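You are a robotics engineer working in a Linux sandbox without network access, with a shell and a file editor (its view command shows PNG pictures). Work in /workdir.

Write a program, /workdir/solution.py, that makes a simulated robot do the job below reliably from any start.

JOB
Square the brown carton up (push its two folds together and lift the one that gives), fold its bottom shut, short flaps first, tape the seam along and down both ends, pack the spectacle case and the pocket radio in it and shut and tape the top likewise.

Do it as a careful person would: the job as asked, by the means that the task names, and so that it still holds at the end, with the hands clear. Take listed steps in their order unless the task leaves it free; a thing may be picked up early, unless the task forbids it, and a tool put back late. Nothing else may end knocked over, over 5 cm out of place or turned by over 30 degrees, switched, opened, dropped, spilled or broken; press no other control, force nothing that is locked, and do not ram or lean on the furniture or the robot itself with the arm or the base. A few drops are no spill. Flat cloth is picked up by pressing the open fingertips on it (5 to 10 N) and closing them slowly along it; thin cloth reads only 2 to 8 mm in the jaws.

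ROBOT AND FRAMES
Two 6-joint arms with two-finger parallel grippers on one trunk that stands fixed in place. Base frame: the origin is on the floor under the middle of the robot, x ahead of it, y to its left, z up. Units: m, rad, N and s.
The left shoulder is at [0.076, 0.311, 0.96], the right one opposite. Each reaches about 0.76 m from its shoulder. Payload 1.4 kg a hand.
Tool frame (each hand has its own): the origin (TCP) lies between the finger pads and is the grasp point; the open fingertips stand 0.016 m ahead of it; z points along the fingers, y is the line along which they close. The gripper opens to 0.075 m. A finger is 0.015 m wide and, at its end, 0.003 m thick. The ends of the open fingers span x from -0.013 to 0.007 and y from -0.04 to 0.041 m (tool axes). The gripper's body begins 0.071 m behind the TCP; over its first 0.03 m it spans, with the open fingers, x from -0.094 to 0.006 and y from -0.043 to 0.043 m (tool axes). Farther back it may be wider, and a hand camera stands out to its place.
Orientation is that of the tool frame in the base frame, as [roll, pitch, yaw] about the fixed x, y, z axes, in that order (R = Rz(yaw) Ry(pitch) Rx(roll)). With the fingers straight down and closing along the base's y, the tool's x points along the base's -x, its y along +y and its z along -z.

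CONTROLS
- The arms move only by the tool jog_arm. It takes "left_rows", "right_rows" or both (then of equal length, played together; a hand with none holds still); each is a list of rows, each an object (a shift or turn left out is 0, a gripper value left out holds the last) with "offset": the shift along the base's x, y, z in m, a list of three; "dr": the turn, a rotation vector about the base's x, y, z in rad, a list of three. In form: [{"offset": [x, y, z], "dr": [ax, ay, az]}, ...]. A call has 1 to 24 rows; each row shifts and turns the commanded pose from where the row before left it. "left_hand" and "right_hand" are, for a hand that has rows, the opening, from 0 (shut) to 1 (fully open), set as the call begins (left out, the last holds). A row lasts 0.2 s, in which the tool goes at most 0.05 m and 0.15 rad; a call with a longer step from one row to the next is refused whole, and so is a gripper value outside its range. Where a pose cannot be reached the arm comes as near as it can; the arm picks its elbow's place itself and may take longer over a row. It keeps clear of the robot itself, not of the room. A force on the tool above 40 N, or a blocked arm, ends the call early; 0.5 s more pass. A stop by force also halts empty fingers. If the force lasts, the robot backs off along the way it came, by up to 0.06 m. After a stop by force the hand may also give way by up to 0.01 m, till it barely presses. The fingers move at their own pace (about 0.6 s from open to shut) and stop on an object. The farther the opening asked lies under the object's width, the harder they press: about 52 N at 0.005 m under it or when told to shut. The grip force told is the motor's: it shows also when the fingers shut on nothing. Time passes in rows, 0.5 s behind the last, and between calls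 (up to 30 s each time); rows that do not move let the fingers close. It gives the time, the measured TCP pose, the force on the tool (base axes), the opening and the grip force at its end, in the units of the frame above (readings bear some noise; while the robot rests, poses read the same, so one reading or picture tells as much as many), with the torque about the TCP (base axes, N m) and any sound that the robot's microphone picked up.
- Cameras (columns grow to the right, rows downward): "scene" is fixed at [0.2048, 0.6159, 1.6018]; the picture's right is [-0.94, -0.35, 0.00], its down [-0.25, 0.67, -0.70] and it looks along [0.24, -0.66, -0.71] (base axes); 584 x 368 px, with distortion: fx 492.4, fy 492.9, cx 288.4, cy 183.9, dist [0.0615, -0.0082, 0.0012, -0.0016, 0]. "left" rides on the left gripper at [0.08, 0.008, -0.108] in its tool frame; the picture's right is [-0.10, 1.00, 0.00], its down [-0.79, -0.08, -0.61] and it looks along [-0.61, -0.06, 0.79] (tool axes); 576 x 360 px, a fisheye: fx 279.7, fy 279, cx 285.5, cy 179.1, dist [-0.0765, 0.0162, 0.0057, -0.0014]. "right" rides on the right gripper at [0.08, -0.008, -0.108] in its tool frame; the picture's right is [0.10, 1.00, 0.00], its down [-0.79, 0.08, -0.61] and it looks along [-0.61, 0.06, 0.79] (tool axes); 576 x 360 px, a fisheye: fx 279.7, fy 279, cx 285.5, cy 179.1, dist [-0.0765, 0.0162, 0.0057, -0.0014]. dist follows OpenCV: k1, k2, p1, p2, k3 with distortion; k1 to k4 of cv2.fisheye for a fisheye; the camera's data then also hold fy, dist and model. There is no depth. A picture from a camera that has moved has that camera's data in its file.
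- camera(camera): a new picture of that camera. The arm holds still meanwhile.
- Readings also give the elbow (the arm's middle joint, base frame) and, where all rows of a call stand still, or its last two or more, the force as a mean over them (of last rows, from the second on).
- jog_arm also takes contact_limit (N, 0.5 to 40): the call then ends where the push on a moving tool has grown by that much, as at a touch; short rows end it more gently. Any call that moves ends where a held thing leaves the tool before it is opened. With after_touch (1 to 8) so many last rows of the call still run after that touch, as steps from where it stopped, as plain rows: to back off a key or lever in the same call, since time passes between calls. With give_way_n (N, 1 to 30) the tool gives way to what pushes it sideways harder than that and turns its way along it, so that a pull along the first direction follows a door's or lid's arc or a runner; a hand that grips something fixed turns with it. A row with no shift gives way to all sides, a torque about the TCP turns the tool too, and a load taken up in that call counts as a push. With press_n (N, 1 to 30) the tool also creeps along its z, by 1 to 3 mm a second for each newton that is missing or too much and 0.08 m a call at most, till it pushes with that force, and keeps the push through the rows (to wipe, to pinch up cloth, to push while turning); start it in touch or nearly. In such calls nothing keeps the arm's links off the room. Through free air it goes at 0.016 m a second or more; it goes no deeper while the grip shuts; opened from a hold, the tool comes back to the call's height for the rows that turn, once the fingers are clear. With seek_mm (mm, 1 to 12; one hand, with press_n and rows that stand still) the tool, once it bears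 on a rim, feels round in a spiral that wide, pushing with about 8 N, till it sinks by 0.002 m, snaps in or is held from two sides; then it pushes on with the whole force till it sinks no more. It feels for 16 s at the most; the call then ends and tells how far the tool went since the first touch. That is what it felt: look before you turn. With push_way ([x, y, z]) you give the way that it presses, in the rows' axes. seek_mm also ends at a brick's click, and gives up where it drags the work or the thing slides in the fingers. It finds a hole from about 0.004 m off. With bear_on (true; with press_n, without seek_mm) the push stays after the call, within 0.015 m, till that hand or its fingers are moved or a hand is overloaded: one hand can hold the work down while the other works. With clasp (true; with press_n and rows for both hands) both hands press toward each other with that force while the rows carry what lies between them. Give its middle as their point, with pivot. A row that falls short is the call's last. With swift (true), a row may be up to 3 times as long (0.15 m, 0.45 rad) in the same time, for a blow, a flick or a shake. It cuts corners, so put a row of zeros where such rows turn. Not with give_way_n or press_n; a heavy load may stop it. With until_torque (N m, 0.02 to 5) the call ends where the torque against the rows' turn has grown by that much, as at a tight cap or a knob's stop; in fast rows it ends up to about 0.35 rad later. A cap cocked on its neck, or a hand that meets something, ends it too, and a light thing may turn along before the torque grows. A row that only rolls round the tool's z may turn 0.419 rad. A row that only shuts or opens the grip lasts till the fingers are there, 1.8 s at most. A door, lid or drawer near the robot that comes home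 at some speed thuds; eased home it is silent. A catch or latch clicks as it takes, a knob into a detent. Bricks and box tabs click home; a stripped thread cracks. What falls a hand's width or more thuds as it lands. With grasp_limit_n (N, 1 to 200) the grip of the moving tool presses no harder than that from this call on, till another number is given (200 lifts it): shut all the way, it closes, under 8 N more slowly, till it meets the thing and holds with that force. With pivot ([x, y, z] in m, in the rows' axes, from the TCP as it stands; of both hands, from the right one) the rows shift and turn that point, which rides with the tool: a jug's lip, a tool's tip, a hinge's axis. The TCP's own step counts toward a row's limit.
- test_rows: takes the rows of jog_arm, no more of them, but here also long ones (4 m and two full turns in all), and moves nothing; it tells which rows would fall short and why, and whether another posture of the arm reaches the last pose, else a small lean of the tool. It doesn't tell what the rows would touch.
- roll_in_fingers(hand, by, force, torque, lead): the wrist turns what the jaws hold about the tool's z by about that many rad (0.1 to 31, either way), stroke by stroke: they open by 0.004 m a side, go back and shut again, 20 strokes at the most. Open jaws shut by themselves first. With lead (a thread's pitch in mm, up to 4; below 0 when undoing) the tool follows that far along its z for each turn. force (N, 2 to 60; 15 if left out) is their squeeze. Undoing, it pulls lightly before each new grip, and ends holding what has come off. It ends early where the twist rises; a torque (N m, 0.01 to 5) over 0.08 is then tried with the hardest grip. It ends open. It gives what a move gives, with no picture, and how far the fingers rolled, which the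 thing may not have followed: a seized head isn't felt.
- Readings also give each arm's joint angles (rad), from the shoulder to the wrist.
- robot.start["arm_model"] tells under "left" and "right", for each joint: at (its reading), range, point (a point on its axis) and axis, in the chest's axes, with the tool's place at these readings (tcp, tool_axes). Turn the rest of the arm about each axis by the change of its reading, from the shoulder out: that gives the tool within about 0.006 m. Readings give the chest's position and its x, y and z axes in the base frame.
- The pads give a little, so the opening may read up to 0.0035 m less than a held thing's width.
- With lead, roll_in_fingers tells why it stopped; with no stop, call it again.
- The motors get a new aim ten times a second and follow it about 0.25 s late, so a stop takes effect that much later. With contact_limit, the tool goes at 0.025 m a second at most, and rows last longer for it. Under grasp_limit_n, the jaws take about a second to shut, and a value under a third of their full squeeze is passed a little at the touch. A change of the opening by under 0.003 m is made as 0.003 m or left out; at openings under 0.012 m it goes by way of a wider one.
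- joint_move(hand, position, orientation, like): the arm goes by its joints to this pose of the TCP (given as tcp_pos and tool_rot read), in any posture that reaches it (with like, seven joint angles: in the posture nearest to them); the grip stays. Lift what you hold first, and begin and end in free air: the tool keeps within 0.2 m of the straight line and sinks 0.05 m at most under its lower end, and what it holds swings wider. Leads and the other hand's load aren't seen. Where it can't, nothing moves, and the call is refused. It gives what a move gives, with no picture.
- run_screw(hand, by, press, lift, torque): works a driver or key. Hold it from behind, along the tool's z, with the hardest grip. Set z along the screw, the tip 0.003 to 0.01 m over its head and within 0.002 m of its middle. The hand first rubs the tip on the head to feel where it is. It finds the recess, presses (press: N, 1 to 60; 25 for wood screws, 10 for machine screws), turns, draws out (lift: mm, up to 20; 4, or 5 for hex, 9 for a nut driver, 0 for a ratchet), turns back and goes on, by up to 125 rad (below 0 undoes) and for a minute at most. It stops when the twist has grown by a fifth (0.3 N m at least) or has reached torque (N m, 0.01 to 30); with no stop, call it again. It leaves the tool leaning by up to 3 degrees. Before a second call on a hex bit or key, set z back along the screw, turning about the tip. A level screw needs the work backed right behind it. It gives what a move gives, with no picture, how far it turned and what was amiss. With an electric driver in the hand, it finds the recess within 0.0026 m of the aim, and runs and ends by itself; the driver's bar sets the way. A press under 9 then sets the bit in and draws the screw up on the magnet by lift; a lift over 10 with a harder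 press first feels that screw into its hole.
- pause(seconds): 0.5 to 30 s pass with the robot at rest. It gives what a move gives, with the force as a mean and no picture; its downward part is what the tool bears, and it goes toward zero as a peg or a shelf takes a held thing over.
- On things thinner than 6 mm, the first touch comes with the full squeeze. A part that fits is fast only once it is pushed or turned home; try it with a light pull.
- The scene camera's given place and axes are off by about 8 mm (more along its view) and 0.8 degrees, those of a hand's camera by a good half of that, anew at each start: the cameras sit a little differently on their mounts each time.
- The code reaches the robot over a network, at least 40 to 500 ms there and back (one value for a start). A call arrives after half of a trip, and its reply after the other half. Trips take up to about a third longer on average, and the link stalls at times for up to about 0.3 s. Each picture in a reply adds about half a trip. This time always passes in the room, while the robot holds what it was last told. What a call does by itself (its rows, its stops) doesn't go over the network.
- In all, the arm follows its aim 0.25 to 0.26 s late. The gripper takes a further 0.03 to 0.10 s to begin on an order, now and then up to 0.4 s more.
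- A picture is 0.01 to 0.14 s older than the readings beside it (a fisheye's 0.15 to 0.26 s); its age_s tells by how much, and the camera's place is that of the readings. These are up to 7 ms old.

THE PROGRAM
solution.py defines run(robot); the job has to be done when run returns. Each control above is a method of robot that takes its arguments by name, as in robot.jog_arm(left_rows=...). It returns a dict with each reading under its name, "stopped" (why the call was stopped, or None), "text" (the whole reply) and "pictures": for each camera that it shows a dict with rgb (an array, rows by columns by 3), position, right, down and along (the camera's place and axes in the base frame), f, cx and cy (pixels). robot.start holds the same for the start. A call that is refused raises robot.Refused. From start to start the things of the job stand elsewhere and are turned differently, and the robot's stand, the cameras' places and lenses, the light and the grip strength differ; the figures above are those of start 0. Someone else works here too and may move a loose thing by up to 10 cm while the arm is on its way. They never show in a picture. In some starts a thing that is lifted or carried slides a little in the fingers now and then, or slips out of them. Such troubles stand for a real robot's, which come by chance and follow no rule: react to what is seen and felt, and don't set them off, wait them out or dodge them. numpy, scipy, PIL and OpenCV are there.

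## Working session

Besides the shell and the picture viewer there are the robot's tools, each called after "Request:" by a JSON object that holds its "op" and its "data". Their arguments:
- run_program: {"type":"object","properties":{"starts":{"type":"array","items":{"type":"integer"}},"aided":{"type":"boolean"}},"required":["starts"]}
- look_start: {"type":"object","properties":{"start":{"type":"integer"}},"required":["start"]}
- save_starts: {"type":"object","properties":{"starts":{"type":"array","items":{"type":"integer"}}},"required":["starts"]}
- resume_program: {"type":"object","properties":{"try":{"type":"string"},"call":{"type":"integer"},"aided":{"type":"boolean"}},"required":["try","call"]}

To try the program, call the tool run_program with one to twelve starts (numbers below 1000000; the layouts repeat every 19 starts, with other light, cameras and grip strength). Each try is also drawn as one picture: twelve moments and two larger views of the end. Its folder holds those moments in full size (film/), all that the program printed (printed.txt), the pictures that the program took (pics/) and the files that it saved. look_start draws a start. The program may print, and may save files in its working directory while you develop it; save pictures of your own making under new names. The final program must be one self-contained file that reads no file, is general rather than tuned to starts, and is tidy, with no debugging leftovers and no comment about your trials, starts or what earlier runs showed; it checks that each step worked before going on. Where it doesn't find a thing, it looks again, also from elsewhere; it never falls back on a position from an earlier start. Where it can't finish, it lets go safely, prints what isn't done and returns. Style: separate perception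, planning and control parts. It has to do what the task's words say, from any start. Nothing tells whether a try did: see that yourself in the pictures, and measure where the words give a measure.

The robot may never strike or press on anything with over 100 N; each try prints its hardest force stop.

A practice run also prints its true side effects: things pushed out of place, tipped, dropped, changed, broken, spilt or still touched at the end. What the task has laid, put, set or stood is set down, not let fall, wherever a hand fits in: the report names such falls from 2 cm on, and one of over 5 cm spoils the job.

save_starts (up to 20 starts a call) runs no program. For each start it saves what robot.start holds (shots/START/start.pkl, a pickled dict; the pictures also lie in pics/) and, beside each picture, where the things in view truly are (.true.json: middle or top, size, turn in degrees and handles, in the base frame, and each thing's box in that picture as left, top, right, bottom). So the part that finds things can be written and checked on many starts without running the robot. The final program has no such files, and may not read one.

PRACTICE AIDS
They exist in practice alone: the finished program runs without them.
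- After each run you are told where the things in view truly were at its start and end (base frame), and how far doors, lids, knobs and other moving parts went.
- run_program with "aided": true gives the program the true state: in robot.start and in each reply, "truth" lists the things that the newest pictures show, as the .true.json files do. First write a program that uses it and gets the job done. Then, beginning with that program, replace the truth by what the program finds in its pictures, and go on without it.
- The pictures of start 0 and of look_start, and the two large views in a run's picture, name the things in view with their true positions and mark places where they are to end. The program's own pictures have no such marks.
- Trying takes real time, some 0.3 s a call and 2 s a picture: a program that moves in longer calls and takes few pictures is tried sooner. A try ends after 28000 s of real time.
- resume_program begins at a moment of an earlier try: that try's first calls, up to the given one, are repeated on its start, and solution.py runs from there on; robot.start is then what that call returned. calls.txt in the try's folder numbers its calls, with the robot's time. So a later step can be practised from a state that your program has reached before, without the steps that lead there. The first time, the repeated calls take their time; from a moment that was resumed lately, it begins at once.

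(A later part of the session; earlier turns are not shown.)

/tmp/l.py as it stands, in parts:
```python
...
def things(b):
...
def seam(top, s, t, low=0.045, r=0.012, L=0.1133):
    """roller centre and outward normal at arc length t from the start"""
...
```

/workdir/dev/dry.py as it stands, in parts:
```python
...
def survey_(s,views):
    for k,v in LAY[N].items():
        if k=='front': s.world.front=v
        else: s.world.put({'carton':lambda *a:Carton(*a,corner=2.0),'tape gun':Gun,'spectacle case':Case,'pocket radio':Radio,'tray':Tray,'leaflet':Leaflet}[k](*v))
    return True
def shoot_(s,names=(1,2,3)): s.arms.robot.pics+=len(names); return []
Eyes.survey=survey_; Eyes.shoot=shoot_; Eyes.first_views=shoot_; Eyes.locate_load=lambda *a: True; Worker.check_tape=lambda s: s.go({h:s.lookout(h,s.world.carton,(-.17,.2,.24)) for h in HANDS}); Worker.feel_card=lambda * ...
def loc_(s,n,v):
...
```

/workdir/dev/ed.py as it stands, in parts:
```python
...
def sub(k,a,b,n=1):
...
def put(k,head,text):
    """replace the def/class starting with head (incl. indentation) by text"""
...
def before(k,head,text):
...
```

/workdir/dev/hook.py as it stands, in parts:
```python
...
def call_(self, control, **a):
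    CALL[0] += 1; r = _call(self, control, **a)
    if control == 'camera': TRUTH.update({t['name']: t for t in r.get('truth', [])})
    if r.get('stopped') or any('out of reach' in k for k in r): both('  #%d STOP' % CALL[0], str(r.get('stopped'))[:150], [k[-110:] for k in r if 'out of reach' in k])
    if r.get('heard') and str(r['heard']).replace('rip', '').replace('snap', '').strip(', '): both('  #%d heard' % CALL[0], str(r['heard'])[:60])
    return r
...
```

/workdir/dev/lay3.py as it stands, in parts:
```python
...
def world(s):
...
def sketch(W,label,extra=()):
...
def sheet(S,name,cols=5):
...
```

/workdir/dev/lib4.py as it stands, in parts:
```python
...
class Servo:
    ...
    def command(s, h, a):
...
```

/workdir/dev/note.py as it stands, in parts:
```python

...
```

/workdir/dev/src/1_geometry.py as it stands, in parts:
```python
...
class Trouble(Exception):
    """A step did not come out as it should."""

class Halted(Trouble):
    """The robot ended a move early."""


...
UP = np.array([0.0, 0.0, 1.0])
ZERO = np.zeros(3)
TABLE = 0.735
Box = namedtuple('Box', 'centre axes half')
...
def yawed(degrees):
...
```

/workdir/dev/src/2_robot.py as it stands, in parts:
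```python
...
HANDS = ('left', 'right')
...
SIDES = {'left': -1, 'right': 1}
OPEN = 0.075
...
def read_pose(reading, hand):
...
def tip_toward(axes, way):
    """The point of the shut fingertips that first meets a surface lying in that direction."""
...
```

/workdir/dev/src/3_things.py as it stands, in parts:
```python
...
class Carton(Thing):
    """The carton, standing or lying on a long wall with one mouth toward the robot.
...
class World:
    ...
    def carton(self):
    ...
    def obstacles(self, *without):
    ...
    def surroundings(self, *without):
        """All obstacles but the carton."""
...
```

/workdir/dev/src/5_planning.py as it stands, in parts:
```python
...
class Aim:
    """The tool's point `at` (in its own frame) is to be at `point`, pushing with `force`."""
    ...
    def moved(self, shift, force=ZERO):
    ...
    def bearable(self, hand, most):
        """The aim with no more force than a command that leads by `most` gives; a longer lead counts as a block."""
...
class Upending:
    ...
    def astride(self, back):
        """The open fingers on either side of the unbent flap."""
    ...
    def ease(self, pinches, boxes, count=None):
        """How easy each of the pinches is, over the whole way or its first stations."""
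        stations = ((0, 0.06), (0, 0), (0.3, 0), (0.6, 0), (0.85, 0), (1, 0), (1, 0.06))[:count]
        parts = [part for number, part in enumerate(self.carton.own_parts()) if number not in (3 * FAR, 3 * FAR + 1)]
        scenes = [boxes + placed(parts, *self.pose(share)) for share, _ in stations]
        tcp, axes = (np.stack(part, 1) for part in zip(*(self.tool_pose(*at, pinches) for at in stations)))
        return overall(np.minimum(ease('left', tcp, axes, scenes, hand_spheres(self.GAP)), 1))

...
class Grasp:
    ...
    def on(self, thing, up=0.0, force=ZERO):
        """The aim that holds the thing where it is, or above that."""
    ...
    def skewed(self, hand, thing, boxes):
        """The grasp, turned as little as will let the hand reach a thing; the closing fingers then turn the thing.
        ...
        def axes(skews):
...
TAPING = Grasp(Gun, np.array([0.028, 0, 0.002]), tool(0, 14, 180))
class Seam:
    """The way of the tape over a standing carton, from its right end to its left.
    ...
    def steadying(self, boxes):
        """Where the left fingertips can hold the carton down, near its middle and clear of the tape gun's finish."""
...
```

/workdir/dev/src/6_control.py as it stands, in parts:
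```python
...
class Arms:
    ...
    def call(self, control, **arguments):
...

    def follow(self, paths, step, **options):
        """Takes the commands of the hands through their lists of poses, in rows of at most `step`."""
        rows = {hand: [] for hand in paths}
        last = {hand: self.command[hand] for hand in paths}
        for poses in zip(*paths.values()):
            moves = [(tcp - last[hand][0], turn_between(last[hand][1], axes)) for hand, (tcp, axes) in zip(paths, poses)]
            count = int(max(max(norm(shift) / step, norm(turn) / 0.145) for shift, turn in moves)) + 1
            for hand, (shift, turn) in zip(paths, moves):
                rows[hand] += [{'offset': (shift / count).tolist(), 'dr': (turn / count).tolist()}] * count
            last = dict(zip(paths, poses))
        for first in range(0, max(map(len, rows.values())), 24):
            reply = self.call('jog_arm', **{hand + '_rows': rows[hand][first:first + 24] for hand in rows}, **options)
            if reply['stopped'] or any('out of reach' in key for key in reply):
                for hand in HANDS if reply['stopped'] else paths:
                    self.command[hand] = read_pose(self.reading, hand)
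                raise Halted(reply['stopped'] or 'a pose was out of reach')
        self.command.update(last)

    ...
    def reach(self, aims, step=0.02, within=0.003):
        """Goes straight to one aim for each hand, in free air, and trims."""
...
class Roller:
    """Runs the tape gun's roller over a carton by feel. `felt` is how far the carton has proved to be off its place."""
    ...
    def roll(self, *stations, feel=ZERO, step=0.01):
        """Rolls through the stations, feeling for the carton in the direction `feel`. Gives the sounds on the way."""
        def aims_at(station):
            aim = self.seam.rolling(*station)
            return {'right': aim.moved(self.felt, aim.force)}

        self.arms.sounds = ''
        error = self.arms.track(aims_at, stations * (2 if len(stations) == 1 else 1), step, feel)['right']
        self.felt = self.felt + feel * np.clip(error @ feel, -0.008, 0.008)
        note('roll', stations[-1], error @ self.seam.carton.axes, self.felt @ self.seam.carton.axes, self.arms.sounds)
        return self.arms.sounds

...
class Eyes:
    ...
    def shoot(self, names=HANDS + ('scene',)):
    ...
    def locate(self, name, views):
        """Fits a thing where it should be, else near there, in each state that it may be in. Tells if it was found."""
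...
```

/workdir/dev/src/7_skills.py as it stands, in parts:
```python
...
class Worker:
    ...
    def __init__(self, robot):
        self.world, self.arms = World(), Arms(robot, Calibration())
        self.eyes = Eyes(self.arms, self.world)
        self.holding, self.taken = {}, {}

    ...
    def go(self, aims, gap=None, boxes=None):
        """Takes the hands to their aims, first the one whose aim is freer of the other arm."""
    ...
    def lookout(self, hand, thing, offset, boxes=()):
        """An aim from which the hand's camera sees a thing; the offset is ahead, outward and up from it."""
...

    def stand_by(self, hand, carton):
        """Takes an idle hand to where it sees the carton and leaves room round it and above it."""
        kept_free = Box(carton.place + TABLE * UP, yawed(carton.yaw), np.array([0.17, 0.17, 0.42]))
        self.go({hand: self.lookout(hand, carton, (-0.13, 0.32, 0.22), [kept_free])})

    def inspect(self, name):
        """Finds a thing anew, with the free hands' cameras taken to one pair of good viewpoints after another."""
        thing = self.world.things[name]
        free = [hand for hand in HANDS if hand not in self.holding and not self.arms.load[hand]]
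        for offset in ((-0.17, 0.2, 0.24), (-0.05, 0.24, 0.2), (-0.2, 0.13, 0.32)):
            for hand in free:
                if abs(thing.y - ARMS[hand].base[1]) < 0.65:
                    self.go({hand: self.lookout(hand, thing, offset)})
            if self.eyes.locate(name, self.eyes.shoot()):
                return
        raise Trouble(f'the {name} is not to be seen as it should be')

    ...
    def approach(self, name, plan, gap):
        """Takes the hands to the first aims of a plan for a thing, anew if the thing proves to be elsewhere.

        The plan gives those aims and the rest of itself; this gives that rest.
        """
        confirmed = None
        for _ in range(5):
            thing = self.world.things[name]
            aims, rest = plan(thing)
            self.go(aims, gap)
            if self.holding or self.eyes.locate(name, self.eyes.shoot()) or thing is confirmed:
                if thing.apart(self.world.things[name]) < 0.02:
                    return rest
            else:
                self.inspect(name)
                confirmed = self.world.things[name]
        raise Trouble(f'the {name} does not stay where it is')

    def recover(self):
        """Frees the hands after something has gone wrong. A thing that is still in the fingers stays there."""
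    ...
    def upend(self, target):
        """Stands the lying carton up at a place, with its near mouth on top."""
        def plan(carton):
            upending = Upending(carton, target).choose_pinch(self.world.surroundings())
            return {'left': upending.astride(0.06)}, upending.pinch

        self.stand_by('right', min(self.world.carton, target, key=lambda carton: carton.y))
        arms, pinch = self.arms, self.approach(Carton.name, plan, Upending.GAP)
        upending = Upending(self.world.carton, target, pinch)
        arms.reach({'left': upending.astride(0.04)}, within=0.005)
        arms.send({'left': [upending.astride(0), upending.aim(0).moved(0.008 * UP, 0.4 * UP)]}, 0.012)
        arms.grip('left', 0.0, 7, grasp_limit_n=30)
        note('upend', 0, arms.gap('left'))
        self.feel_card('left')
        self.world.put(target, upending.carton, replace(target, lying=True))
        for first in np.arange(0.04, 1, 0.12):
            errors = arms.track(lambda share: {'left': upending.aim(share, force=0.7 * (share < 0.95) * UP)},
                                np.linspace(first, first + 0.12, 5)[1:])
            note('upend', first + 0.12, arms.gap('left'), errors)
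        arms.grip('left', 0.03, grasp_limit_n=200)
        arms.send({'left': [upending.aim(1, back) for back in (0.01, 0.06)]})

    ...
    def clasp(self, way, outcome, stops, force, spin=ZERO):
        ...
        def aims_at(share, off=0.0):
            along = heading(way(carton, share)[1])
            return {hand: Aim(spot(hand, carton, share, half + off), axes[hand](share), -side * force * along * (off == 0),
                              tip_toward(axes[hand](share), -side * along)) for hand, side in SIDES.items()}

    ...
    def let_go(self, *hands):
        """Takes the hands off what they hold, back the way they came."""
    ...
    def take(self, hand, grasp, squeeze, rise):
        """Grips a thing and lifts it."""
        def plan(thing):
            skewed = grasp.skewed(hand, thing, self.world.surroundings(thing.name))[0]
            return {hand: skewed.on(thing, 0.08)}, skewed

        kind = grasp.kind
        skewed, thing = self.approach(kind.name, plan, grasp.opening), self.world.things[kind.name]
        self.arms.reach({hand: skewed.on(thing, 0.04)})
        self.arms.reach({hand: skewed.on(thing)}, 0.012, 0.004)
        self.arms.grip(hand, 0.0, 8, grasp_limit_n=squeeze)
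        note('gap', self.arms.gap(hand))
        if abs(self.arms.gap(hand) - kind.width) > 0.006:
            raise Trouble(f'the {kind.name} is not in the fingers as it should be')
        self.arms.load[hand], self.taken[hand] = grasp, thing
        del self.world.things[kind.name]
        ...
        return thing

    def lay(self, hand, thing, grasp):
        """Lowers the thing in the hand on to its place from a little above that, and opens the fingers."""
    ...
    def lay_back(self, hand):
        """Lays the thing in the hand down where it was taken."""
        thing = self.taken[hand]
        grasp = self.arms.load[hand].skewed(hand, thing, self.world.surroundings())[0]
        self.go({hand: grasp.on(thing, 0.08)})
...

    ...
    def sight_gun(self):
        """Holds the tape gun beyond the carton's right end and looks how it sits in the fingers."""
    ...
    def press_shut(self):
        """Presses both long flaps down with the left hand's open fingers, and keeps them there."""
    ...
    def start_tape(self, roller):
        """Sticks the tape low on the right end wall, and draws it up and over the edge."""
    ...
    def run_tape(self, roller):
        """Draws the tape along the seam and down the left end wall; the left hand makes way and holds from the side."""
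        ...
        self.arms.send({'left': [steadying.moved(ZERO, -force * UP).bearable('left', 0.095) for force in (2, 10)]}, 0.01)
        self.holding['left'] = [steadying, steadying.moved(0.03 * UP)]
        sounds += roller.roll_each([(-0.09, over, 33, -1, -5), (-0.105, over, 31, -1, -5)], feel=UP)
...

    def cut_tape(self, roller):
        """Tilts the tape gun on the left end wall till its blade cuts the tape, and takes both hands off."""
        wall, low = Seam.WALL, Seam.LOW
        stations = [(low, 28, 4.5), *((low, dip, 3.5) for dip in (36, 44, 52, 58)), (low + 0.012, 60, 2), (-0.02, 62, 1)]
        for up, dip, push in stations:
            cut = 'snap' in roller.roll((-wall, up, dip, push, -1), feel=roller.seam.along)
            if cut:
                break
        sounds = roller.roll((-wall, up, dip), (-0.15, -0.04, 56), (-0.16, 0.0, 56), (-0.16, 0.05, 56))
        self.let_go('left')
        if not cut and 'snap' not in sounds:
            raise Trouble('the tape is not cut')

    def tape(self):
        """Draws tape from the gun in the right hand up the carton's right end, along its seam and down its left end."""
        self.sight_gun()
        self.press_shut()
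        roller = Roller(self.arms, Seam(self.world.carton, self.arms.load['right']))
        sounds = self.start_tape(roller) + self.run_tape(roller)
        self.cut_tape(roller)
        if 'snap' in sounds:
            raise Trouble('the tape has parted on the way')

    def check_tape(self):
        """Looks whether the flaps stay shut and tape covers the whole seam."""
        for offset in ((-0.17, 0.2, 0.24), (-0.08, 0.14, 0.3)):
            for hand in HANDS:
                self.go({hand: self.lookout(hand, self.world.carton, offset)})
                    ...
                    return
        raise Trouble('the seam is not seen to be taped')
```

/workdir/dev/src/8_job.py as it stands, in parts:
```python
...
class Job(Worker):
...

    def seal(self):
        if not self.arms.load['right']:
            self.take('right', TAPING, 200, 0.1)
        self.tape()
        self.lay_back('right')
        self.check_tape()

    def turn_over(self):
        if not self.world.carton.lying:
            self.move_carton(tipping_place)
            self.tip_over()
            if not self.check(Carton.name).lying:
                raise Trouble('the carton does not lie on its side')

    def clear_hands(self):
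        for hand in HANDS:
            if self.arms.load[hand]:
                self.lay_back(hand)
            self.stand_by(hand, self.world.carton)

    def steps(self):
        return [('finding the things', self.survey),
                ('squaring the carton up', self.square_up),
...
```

View /workdir/start0/pics/000_scene.png

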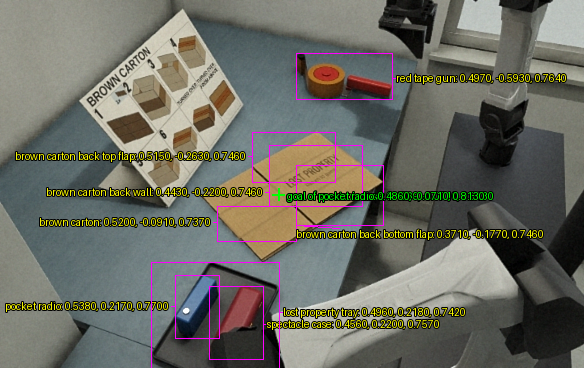

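```bash
cd /workdir/dev; cat > /tmp/a.py <<'E'
exec(open('lay3.py').read())
S=[]
for s in range(19):
    W=world(s); S.append(sketch(W,str(s)))
    t=W.things; print(s,'front %.2f'%W.front,*['%s(%.3f %.3f %.0f)'%(k[:4],v.x,v.y,v.yaw) for k,v in t.items()])
sheet(S,'/tmp/lay.png')
E
python /tmp/a.py
```

```text
0 front 0.30 cart(0.481 -0.155 -121) tape(0.421 -0.607 -3) spec(0.456 0.220 90) pock(0.538 0.217 86) tray(0.496 0.218 88) leaf(0.730 -0.213 -90)
1 front 0.36 cart(0.510 -0.261 -93) tape(0.517 -0.677 30) spec(0.569 0.103 22) pock(0.597 0.026 18) tray(0.583 0.065 20) leaf(0.752 -0.245 -88)
2 front 0.34 cart(0.531 -0.240 -109) tape(0.494 -0.598 9) spec(0.527 0.088 108) pock(0.605 0.111 104) tray(0.565 0.099 106) leaf(0.838 -0.173 -70)
3 front 0.24 cart(0.495 -0.341 -79) tape(0.403 -0.676 -8) spec(0.421 0.017 -83) pock(0.339 0.009 -87) tray(0.381 0.013 -85) leaf(0.618 -0.241 -84)
4 front 0.34 cart(0.535 -0.248 -100) tape(0.517 -0.610 29) spec(0.584 0.072 186) pock(0.579 0.154 -178) tray(0.582 0.112 184) leaf(0.833 -0.104 -107)
5 front 0.35 cart(0.519 -0.052 -77) tape(0.474 -0.520 0) spec(0.554 0.228 170) pock(0.571 0.308 166) tray(0.562 0.267 168) leaf(0.795 -0.270 -72)
6 front 0.28 cart(0.475 -0.275 -82) tape(0.427 -0.672 5) spec(0.490 0.110 189) pock(0.480 0.191 -175) tray(0.485 0.150 187) leaf(0.796 -0.199 -106)
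7 front 0.30 cart(0.472 -0.254 -89) tape(0.448 -0.585 -6) spec(0.583 0.137 -51) pock(0.518 0.088 -55) tray(0.551 0.113 -53) leaf(0.681 -0.272 -86)
8 front 0.28 cart(0.475 -0.060 -93) tape(0.442 -0.487 -15) spec(0.580 0.296 -15) pock(0.556 0.218 -19) tray(0.568 0.258 -17) leaf(0.730 -0.140 -90)
9 front 0.25 cart(0.425 -0.176 -86) tape(0.386 -0.522 -11) spec(0.501 0.217 219) pock(0.452 0.283 -145) tray(0.477 0.249 217) leaf(0.629 -0.132 -104)
10 front 0.26 cart(0.398 -0.198 -108) tape(0.417 -0.540 22) pock(0.426 0.201 24) spec(0.463 0.126 29) tray(0.450 0.166 27) leaf(0.722 -0.131 -97)
11 front 0.35 cart(0.506 -0.131 -87) tape(0.494 -0.516 4) pock(0.558 0.317 19) spec(0.586 0.240 23) tray(0.575 0.276 22) leaf(0.813 -0.079 -108)
12 front 0.30 cart(0.532 -0.282 -92) tape(0.457 -0.668 -7) pock(0.468 0.128 23) spec(0.502 0.054 27) tray(0.485 0.091 27) leaf(0.794 -0.265 -94)
13 front 0.25 cart(0.454 -0.306 -107) tape(0.400 -0.650 9) pock(0.418 0.116 -67) spec(0.493 0.148 -65) tray(0.458 0.138 -65) leaf(0.692 -0.283 -91)
14 front 0.30 cart(0.497 -0.164 -77) tape(0.453 -0.690 7) pock(0.493 0.118 -4) spec(0.495 0.201 1) tray(0.496 0.164 -1) leaf(0.802 -0.173 -99)
15 front 0.35 cart(0.536 -0.339 -85) tape(0.467 -0.704 9) pock(0.593 0.012 40) spec(0.535 0.073 45) tray(0.564 0.049 43) leaf(0.764 -0.262 -98)
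16 front 0.31 cart(0.485 -0.175 -99) tape(0.460 -0.605 22) pock(0.625 0.185 -92) spec(0.541 0.183 -88) tray(0.583 0.184 -88) leaf(0.824 -0.194 -85)
17 front 0.30 cart(0.502 -0.169 -69) tape(0.440 -0.580 5) pock(0.545 0.192 10) spec(0.561 0.109 14) tray(0.552 0.149 9) leaf(0.798 -0.192 -72)
18 front 0.29 cart(0.475 -0.238 -78) tape(0.442 -0.645 24) pock(0.477 0.161 15) spec(0.450 0.238 21) tray(0.464 0.207 20) leaf(0.777 -0.272 -75)
```

View /tmp/lay.png

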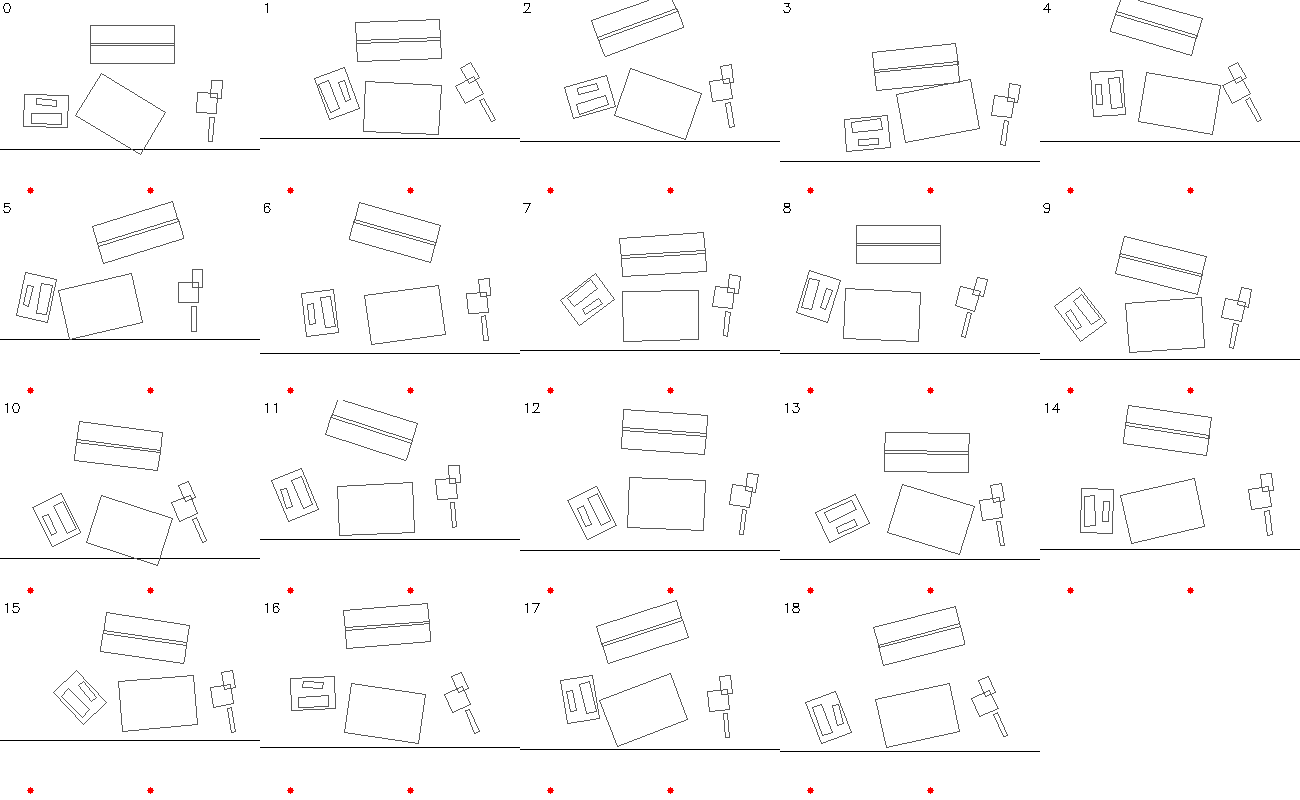

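```bash
cd /workdir; cat dev/h_x2.py; cat runs/076_start0/printed.txt | cut -c1-260; for s in 10 15 17; do echo == $s; cut -c1-220 runs/075_start$s/printed.txt; done
```

```text
def run(robot):
    j = Job(robot); A = j.arms
    def show(tag, r):
        print(tag, 't%.1f' % r['time'], r['stopped'], {k: v for k, v in r.items() if 'reach' in k}, [np.round(1000 * (read_pose(r, h)[0] - A.command[h][0])).tolist() for h in HANDS], r['left_force'], r['left_tcp_pos'])
    A.send({'left': [Aim(np.array([0.45, 0.3, 0.95]), tool(0, 40))]}, 0.04); show('a', A.reading)
    r = robot.jog_arm(left_rows=[{'offset': [0.04, 0, 0]}] * 12); show('b', r); print(r['text'][:700])
    r = robot.jog_arm(left_rows=[{'offset': [-0.04, 0, 0]}] * 4); show('c', r)
    A.command['left'] = read_pose(r, 'left')
    r = robot.joint_move(hand='left', position=r['left_tcp_pos'], orientation=r['left_tool_rot'], like=r['left_joint angles']); show('d', r); print(r['text'][:200])
    A.reading = r
    A.send({'left': [Aim(np.array([0.45, 0.3, 0.95]), tool(0, 40))]}, 0.04); show('e', A.reading)
    # press on the table, then joint_move to the measured pose
    A.send({'left': [Aim(np.array([0.42, 0.42, 0.78]), tool(0, 20))]}, 0.02)
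    A.send({'left': [Aim(np.array([0.42, 0.42, 0.735]), tool(0, 20), -8 * UP)]}, 0.008); show('f', A.reading); r = A.reading
    A.command['left'] = read_pose(r, 'left')
    try:
        r = robot.joint_move(hand='left', position=r['left_tcp_pos'], orientation=r['left_tool_rot'], like=r['left_joint angles']); show('g', r)
    except robot.Refused as e: print('refused', e)
    A.send({'left': [Aim(np.array([0.45, 0.3, 0.95]), tool(0, 40))]}, 0.02); show('h', A.reading)
    A.send({'right': [Aim(np.array([0.45, -0.1, 0.95]), tool(30, 40))]}, 0.04)
    r = robot.jog_arm(left_rows=[{'offset': [0, -0.04, 0]}] * 12); show('i', r); print(r['text'][:400])
a t2.1 None {} [[-0.0, -2.0, 3.0], [0.0, -0.0, 0.0]] [1.9, 0.8, 1.2] [0.4372, 0.2984, 0.9637]
b t3.9 None {'left hand out of reach, approached as far as the arm can': 'row 6 (row 6: the arm is stretched; short by 0.009 m and 0.0 rad)'} [[234.0, -1.0, -1.0], [0.0, -0.0, 0.0]] [-2.6, 0.7, -0.8] [0.6717, 0.2993, 0.9594]
time: 3.9
left_tcp_pos: [0.6717, 0.2993, 0.9594]
left_tool_rot: [-3.138, 0.702, 3.142]
left_force: [-2.6, 0.7, -0.8]
left_ft_torque: [-0.02, -0.05, 0.03]
left_finger_gap: 0.075
left_grasp_force: 0.1
left_joint angles: [0.0, 1.1, 0.0, 0.339, 1.002, 1.569, 0.0]
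left_elbow: [0.3151, 0.3, 1.08]
left hand out of reach, approached as far as the arm can: row 6 (row 6: the arm is stretched; short by 0.009 m and 0.0 rad)
right_tcp_pos: [0.267, -0.4542, 1.0141]
right_tool_rot: [-3.126, -0.002, -3.14]
right_force: [-0.2, 0.4, 0.3]
right_ft_torque: [-0.01, -0.01, 0.03]
right_finger_gap: 0.075
right_grasp_force: 0.1
right_joint angles: [-0.543, 0.084, 0.0, 1.604, 1.447, 1.585, -0.545]
right_elbow: [0.096
c t5.4 None {} [[71.0, 0.0, -1.0], [0.0, 0.0, 0.0]] [4.4, 0.6, 0.8] [0.5085, 0.3002, 0.9597]
d t6.2 None {} [[-1.0, 0.0, -1.0], [0.0, 0.0, 0.0]] [2.7, -0.1, 1.3] [0.5078, 0.3004, 0.9584]
time: 6.2
left_tcp_pos: [0.5078, 0.3004, 0.9584]
left_tool_rot: [-3.14, 0.695, 3.142]
left_force: [2.7, -0.1, 1.3]
left_ft_torque: [-0.01, 0.08, 0.02]
left_finger_gap: 0.075
left_grasp_force: 0.1
left
e t7.2 None {} [[2.0, -0.0, -0.0], [0.0, -0.0, 0.0]] [3.6, 0.0, 1.5] [0.4399, 0.2996, 0.9599]
f t12.4 None {} [[9.0, 1.0, 17.0], [0.0, 0.0, 0.0]] [-4.0, 0.0, 13.7] [0.3953, 0.4133, 0.749]
g t13.3 None {} [[0.0, -0.0, 1.0], [0.0, -0.0, 0.0]] [-1.2, -0.3, 0.1] [0.3956, 0.413, 0.75]
h t16.5 None {} [[-0.0, 0.0, -2.0], [0.0, -0.0, 0.0]] [2.7, 0.4, -0.4] [0.437, 0.3, 0.9585]
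i t21.3 None {'left hand out of reach, approached as far as the arm can': 'row 8 (row 8: the arm would meet the other arm; short by 0.006 m and 0.0 rad)'} [[5.0, -293.0, 1.0], [3.0, -12.0, -2.0]] [-2.8, 7.2, -1.1] [0.4421, 0.0073, 0.9617]
time: 21.3
left_tcp_pos: [0.4421, 0.0073, 0.9617]
left_tool_rot: [3.096, 0.695, -3.131]
left_force: [-2.8, 7.2, -1.1]
left_ft_torque: [-0.44, -0.08, -0.03]
left_finger_gap: 0.0747
left_grasp_force: 0.1
left_joint angles: [0.771, 0.49, 0.0, 1.363, 0.787, 2.075, 0.667]
left_elbow: [0.163, 0.1991, 1.193]
left hand out of reach, approached as far as the arm can: row 8 (row 8: the arm would meet the ot
== 10
#0 finding the    #6 survey True cart ERR 7 1 z0.741 y0.1 t0 c=2 tape ERR 10 0 z0.764 y0.3 t0  pock ERR 6 5 z0.770 y0.2 t0  spec ERR 6 4 z0.757 y0.5 t0 
#6 squaring the #45 standing it  #69 folding the  #180 laying the t #202 taping the b load 0.696 [-10 0 -1] (-0.699 -0.456 0.075)
taped TTTTTTTTTTT
taped TTTTTTTTTTT
#287 turning the  #334 standing it  #358 packing the  #387 packing the  #414 folding the  #544 taping the t load 0.784 [-6 -1 3] (-0.695 -1.19 0.0816)
  #605 STOP None ['right hand out of reach, approached as far as the arm can']
#605 TROUBLE ['seal', 'tape', 'cut_tape', 'roll']
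Trouble: a pose was out of reach.
load 0.742 [-4 -1 3] (-1.79 0.818 -0.271)
#668 TROUBLE ['seal', 'tape', 'cut_tape']
Trouble: the tape is not cut.
load 0.704 [-1 -1 1] (0.115 -0.855 -0.324)
#729 TROUBLE ['seal', 'tape', 'cut_tape']
end #729 t=1370 cpu=68
== 15
#0 finding the    #6 survey True cart ERR 2 -8 z0.742 y-0.8 t0 c=2 tape ERR 0 -11 z0.764 y0.5 t0  pock ERR 8 -6 z0.770 y-0.9 t0  spec ERR 6 -4 z0.757 y0.2 t0 
#6 squaring the #67 standing it  #91 folding the  #207 laying the t #229 taping the b load 0.674 [-7 0 1] (-0.61 -0.353 -1.03)
taped TTTTTTTTTTT
#310 turning the    #344 STOP stopped in row 3 (left hand): the arm was blocked; the commanded pose is now the measured one []
#344 TROUBLE ['turn_over', 'tip_over', 'clasp']
Trouble: stopped in row 3 (left hand): the arm was blocked; the commanded pose is now the measured one.
#378 standing it  #405 packing the  #442 packing the    #471 STOP None ['left hand out of reach, approached as far as the arm can']
#471 TROUBLE ['pack', 'reach']
Trouble: a pose was out of reach.
  #491 look NO 0.08/16.9 0.00/70.7 pock(0.601 0.020 43.7) ERR 27 -36 z0.754 y10.7 t90 
  #497 look NO 0.12/10.6 0.25/7.2 pock(0.601 0.020 43.7) ERR 27 -36 z0.754 y10.7 t90 
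  #503 look NO 0.09/12.3 0.21/7.8 pock(0.601 0.020 43.7) ERR 27 -36 z0.754 y10.7 t90 
  #509 look NO 0.18/5.4 0.30/5.2 pock(0.601 0.020 43.7) ERR 27 -36 z0.754 y10.7 t90 
#509 TROUBLE ['pack', 'take', 'approach', 'inspect']
end #509 t=783 cpu=52
== 17
#0 finding the    #6 survey True cart ERR 2 -5 z0.742 y-0.2 t0 c=2 tape ERR 2 -6 z0.764 y-0.5 t0  pock ERR 5 -1 z0.770 y-0.5 t0  spec ERR 3 -4 z0.757 y0.3 t0 
#6 squaring the #65 standing it  #88 folding the  #201 laying the t #223 taping the b load 0.806 [-9 2 0] (-0.517 -0.599 -0.818)
taped TTTTTTTTTTT
#302 turning the  #347 standing it  #373 packing the  #403 packing the    #409 look NO 0.37/7.8 0.37/7.8 pock(0.545 0.192 10.5) ERR 2 -5 z0.770 y0.5 t0 
#426 TROUBLE ['pack', 'approach', 'go', 'travel']
Trouble: the left hand finds no way to [ 0.37 -0.07  0.95].
  #445 look NO 0.45/8.5 0.45/8.5 pock(0.541 0.201 9.0) ERR -3 4 z0.770 y-1.0 t0 
  #457 STOP None ['left hand out of reach, approached as far as the arm can']
#457 TROUBLE ['pack', 'take', 'reach']
Trouble: a pose was out of reach.
  #470 look NO 0.44/8.8 0.44/8.8 pock(0.543 0.200 9.0) ERR -1 3 z0.770 y-1.0 t0 
  #482 STOP None ['left hand out of reach, approached as far as the arm can']
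#482 TROUBLE ['pack', 'take', 'reach']
end #482 t=685 cpu=47
```

```bash
cd /workdir/dev; cat > /tmp/e.py <<'E'
from ed import *
# resync
sub(6,'''            if reply['stopped'] or any('out of reach' in key for key in reply):
                for hand in HANDS if reply['stopped'] else paths:
                    self.command[hand] = read_pose(self.reading, hand)
                raise Halted(reply['stopped'] or 'a pose was out of reach')
''','''            if reply['stopped']:
                self.command = {hand: read_pose(self.reading, hand) for hand in HANDS}
                raise Trouble(reply['stopped'])
            if any('out of reach' in key for key in reply):
                for hand in paths:
                    self.relax(hand)
                raise Trouble('a pose was out of reach')
''')
before(6,'    def follow(','''
    def relax(self, hand):
        """Makes the pose that the hand is in its command."""
        self.command[hand] = read_pose(self.reading, hand)
        self.call('joint_move', hand=hand, position=list(self.reading[hand + '_tcp_pos']),
                  orientation=list(self.reading[hand + '_tool_rot']), like=list(self.reading[hand + '_joint angles']))
''')
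put(1,'class Halted','')
sub(6,'''        self.felt = self.felt + feel * np.clip(error @ feel, -0.008, 0.008)
''','''        self.felt = np.clip(self.felt + feel * np.clip(error @ feel, -0.008, 0.008), -0.025, 0.025)
''')
# idle hands
put(7,'    def stand_by','''
    def stand_by(self, hand, carton):
        """Takes an idle hand to where it sees the carton and leaves room round it and above it."""
        kept_free = Box(carton.place + TABLE * UP, yawed(carton.yaw), np.array([0.23, 0.2, 0.42]))
        self.go({hand: self.lookout(hand, carton, (-0.13, 0.36, 0.22), [kept_free])})
''')
put(7,'    def inspect','''
    def free_hands(self):
        return [hand for hand in HANDS if hand not in self.holding and not self.arms.load[hand]]

    def inspect(self, name):
        """Finds a thing anew, with the free hands' cameras taken to one good viewpoint after another.

        The carton is looked at from both sides, a smaller thing only by the hand on its side.
        """
        thing = self.world.things[name]
        nearer = 'left' if thing.y > -0.2 else 'right'
        hands = [hand for hand in self.free_hands() if name == Carton.name or hand == nearer]
        for offset in ((-0.17, 0.2, 0.24), (-0.05, 0.24, 0.2), (-0.2, 0.13, 0.32)):
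            for hand in hands:
                self.go({hand: self.lookout(hand, thing, offset)})
            if self.eyes.locate(name, self.eyes.shoot()):
                return
        raise Trouble(f'the {name} is not to be seen as it should be')
''')
sub(7,'''                confirmed = self.world.things[name]
''','''                confirmed = self.world.things[name]
                for hand in set(self.free_hands()) - set(aims):
                    self.stand_by(hand, self.world.carton)
''')
# take
sub(7,'''            skewed = grasp.skewed(hand, thing, self.world.surroundings(thing.name))[0]
            return {hand: skewed.on(thing, 0.08)}, skewed''','''            skewed = grasp.skewed(hand, thing, self.world.obstacles(thing.name))[0]
            return {hand: skewed.before(thing)}, skewed''')
sub(7,"self.arms.reach({hand: skewed.on(thing, 0.04)})","self.arms.reach({hand: skewed.before(thing, 0.05)})")
sub(7,"grasp = self.arms.load[hand].skewed(hand, thing, self.world.surroundings())[0]","grasp = self.arms.load[hand].skewed(hand, thing, self.world.obstacles())[0]")
# clasp
sub(7,'''                              tip_toward(axes[hand](share), -side * along)) for hand, side in SIDES.items()}''',
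'''                              tip_toward(axes[hand](share), -side * along)).bearable(hand, 0.095)
                    for hand, side in SIDES.items()}''')
# upend
sub(7,"return {'left': upending.astride(0.06)}, upending.pinch","return {'left': upending.astride(0.07)}, upending.pinch")
sub(7,"arms.reach({'left': upending.astride(0.04)}, within=0.005)","arms.reach({'left': upending.astride(0.05)}, within=0.004)")
sub(5,"stations = ((0, 0.06), (0, 0), (0.3, 0)","stations = ((0, 0.07), (0, 0), (0.3, 0)")
# tape
sub(7,"self.holding['left'] = [steadying, steadying.moved(0.03 * UP)]","self.holding['left'] = [steadying, steadying.moved(0.02 * UP), steadying.moved(seam.aside + 0.02 * UP)]")
put(7,'    def cut_tape','''
    def cut_tape(self, roller):
        """Tilts the tape gun on the left end wall till its blade cuts the tape, and takes it just off the wall."""
        wall, low = Seam.WALL, Seam.LOW
        stations = [(low, 28, 4.5), *((low, dip, 3.5) for dip in (36, 44, 52, 58)), (low + 0.012, 60, 2), (-0.02, 62, 1)]
        for up, dip, push in stations:
            if 'snap' in roller.roll((-wall, up, dip, push, -1), feel=roller.seam.along):
                roller.roll((-wall, up, dip), (-wall - 0.012, up, dip))
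                return
        if 'snap' not in roller.roll((-wall, up, dip), (-0.15, -0.04, 60), (-0.16, 0.02, 60)):
            raise Trouble('the tape is not cut')
''')
put(7,'    def tape(','''
    def tape(self):
        """Draws tape from the gun in the right hand up the carton's right end, along its seam and down its left end."""
        self.sight_gun()
        self.press_shut()
        roller = Roller(self.arms, Seam(self.world.carton, self.arms.load['right']))
        sounds = self.start_tape(roller) + self.run_tape(roller)
        self.cut_tape(roller)
        self.tape_laid = 'snap' not in sounds
        self.let_go('left')
        roller.roll((-0.15, -0.02, 50), (-0.15, 0.05, 50))
        if not self.tape_laid:
            raise Trouble('the tape has parted on the way')
''')
sub(7,"self.holding, self.taken = {}, {}","self.holding, self.taken, self.tape_laid = {}, {}, False")
sub(7,'''    def check_tape(self):
        """Looks whether''','''    def is_taped(self):
        """Looks whether''')
sub(7,'''                    return
        raise Trouble('the seam is not seen to be taped')''','''                    return True
        return False''')
put(8,'    def seal','''
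    def seal(self):
        if not self.tape_laid:
            if not self.arms.load['right']:
                self.take('right', TAPING, 200, 0.1)
            self.tape()
        if self.arms.load['right']:
            self.lay_back('right')
        taped, self.tape_laid = self.is_taped(), False
        if not taped:
            raise Trouble('the seam is not seen to be taped')
''')
put(8,'    def clear_hands','''
    def clear_hands(self):
        """Lays down what the hands still hold, and takes them back to where they began."""
        for hand in HANDS:
            if self.arms.load[hand]:
                self.lay_back(hand)
        self.go({hand: Aim(*read_pose(self.arms.robot.start, hand), at=ZERO) for hand in HANDS}, OPEN)
''')
E
PYTHONPATH=. python /tmp/e.py; sed -i "s/\[k\[-110:\] for k in r if 'out of reach' in k\]/[k[:5] + str(r[k])[:90] for k in r if 'out of reach' in k]/" hook.py; sed -i "s/Worker.check_tape=lambda s: s.go({h:s.lookout(h,s.world.carton,(-.17,.2,.24)) for h in HANDS})/Worker.is_taped=lambda s: s.go({h:s.lookout(h,s.world.carton,(-.17,.2,.24)) for h in HANDS}) or True/" dry.py; grep -n Halted src/*; cat ../shots/3/pics/000_scene.true.json | python -c "
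import json,sys
for t in json.load(sys.stdin): 
    if 'carton' not in t['name']: print(t)" | cut -c1-400; ls ../shots/3/pics
```

```text
000_left.json
000_left.png
000_left.true.json
000_right.json
000_right.png
000_right.true.json
000_scene.json
000_scene.png
000_scene.true.jsonTraceback (most recent call last):
  File "<string>", line 4, in <module>
    if 'carton' not in t['name']: print(t)
                       ~^^^^^^^^
TypeError: string indices must be integers, not 'str'
```

```bash
cd /workdir; python -c "
import json
J=json.load(open('shots/3/pics/000_scene.true.json')); print(J.keys())
for t in J['things'] if 'things' in J else list(J.values())[-1]: 
    if 'carton' not in t['name']: print(t)" | cut -c1-400; ls runs/050_start3 runs/050_start3/pics | head -50; python - <<'E'
from PIL import Image
import glob
fs=[f'/workdir/shots/{s}/pics/000_left.png' for s in (1,3,12,15,16,7)]
W=Image.new('RGB',(576*3,360*2))
for i,f in enumerate(fs): W.paste(Image.open(f).convert('RGB'),(576*(i%3),360*(i//3)))
W.save('/tmp/m.png')
E
```

```text
dict_keys(['time_s', 'things'])
{'name': 'spectacle case', 'centre': [0.421, 0.017, 0.757], 'size': [0.052, 0.15, 0.036], 'yaw': -173.0, 'tilt': 0, 'foot_top_z': [0.739, 0.775], 'box': [212, 249, 242, 279]}
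{'name': 'pocket radio', 'centre': [0.339, 0.009, 0.77], 'size': [0.1, 0.03, 0.062], 'yaw': -87.0, 'tilt': 0, 'foot_top_z': [0.739, 0.801], 'box': [233, 265, 267, 325]}
{'name': 'lost property tray', 'centre': [0.381, 0.013, 0.742], 'size': [0.16, 0.22, 0.014], 'yaw': -175.0, 'tilt': 0, 'foot_top_z': [0.735, 0.749], 'box': [211, 242, 292, 350]}
runs/050_start3:
calls.txt
film
film.png
pics
printed.txt
solution.py
views.pkl

runs/050_start3/pics:
000_left.json
000_left.png
000_right.json
000_right.png
000_scene.json
000_scene.png
005_left.json
005_left.png
006_right.json
006_right.png
007_scene.json
007_scene.png
012_left.json
012_left.png
013_right.json
013_right.png
018_left.json
018_left.png
019_right.json
019_right.png
020_scene.json
020_scene.png
025_left.json
025_left.png
026_right.json
026_right.png
031_left.json
031_left.png
032_right.json
032_right.png
```

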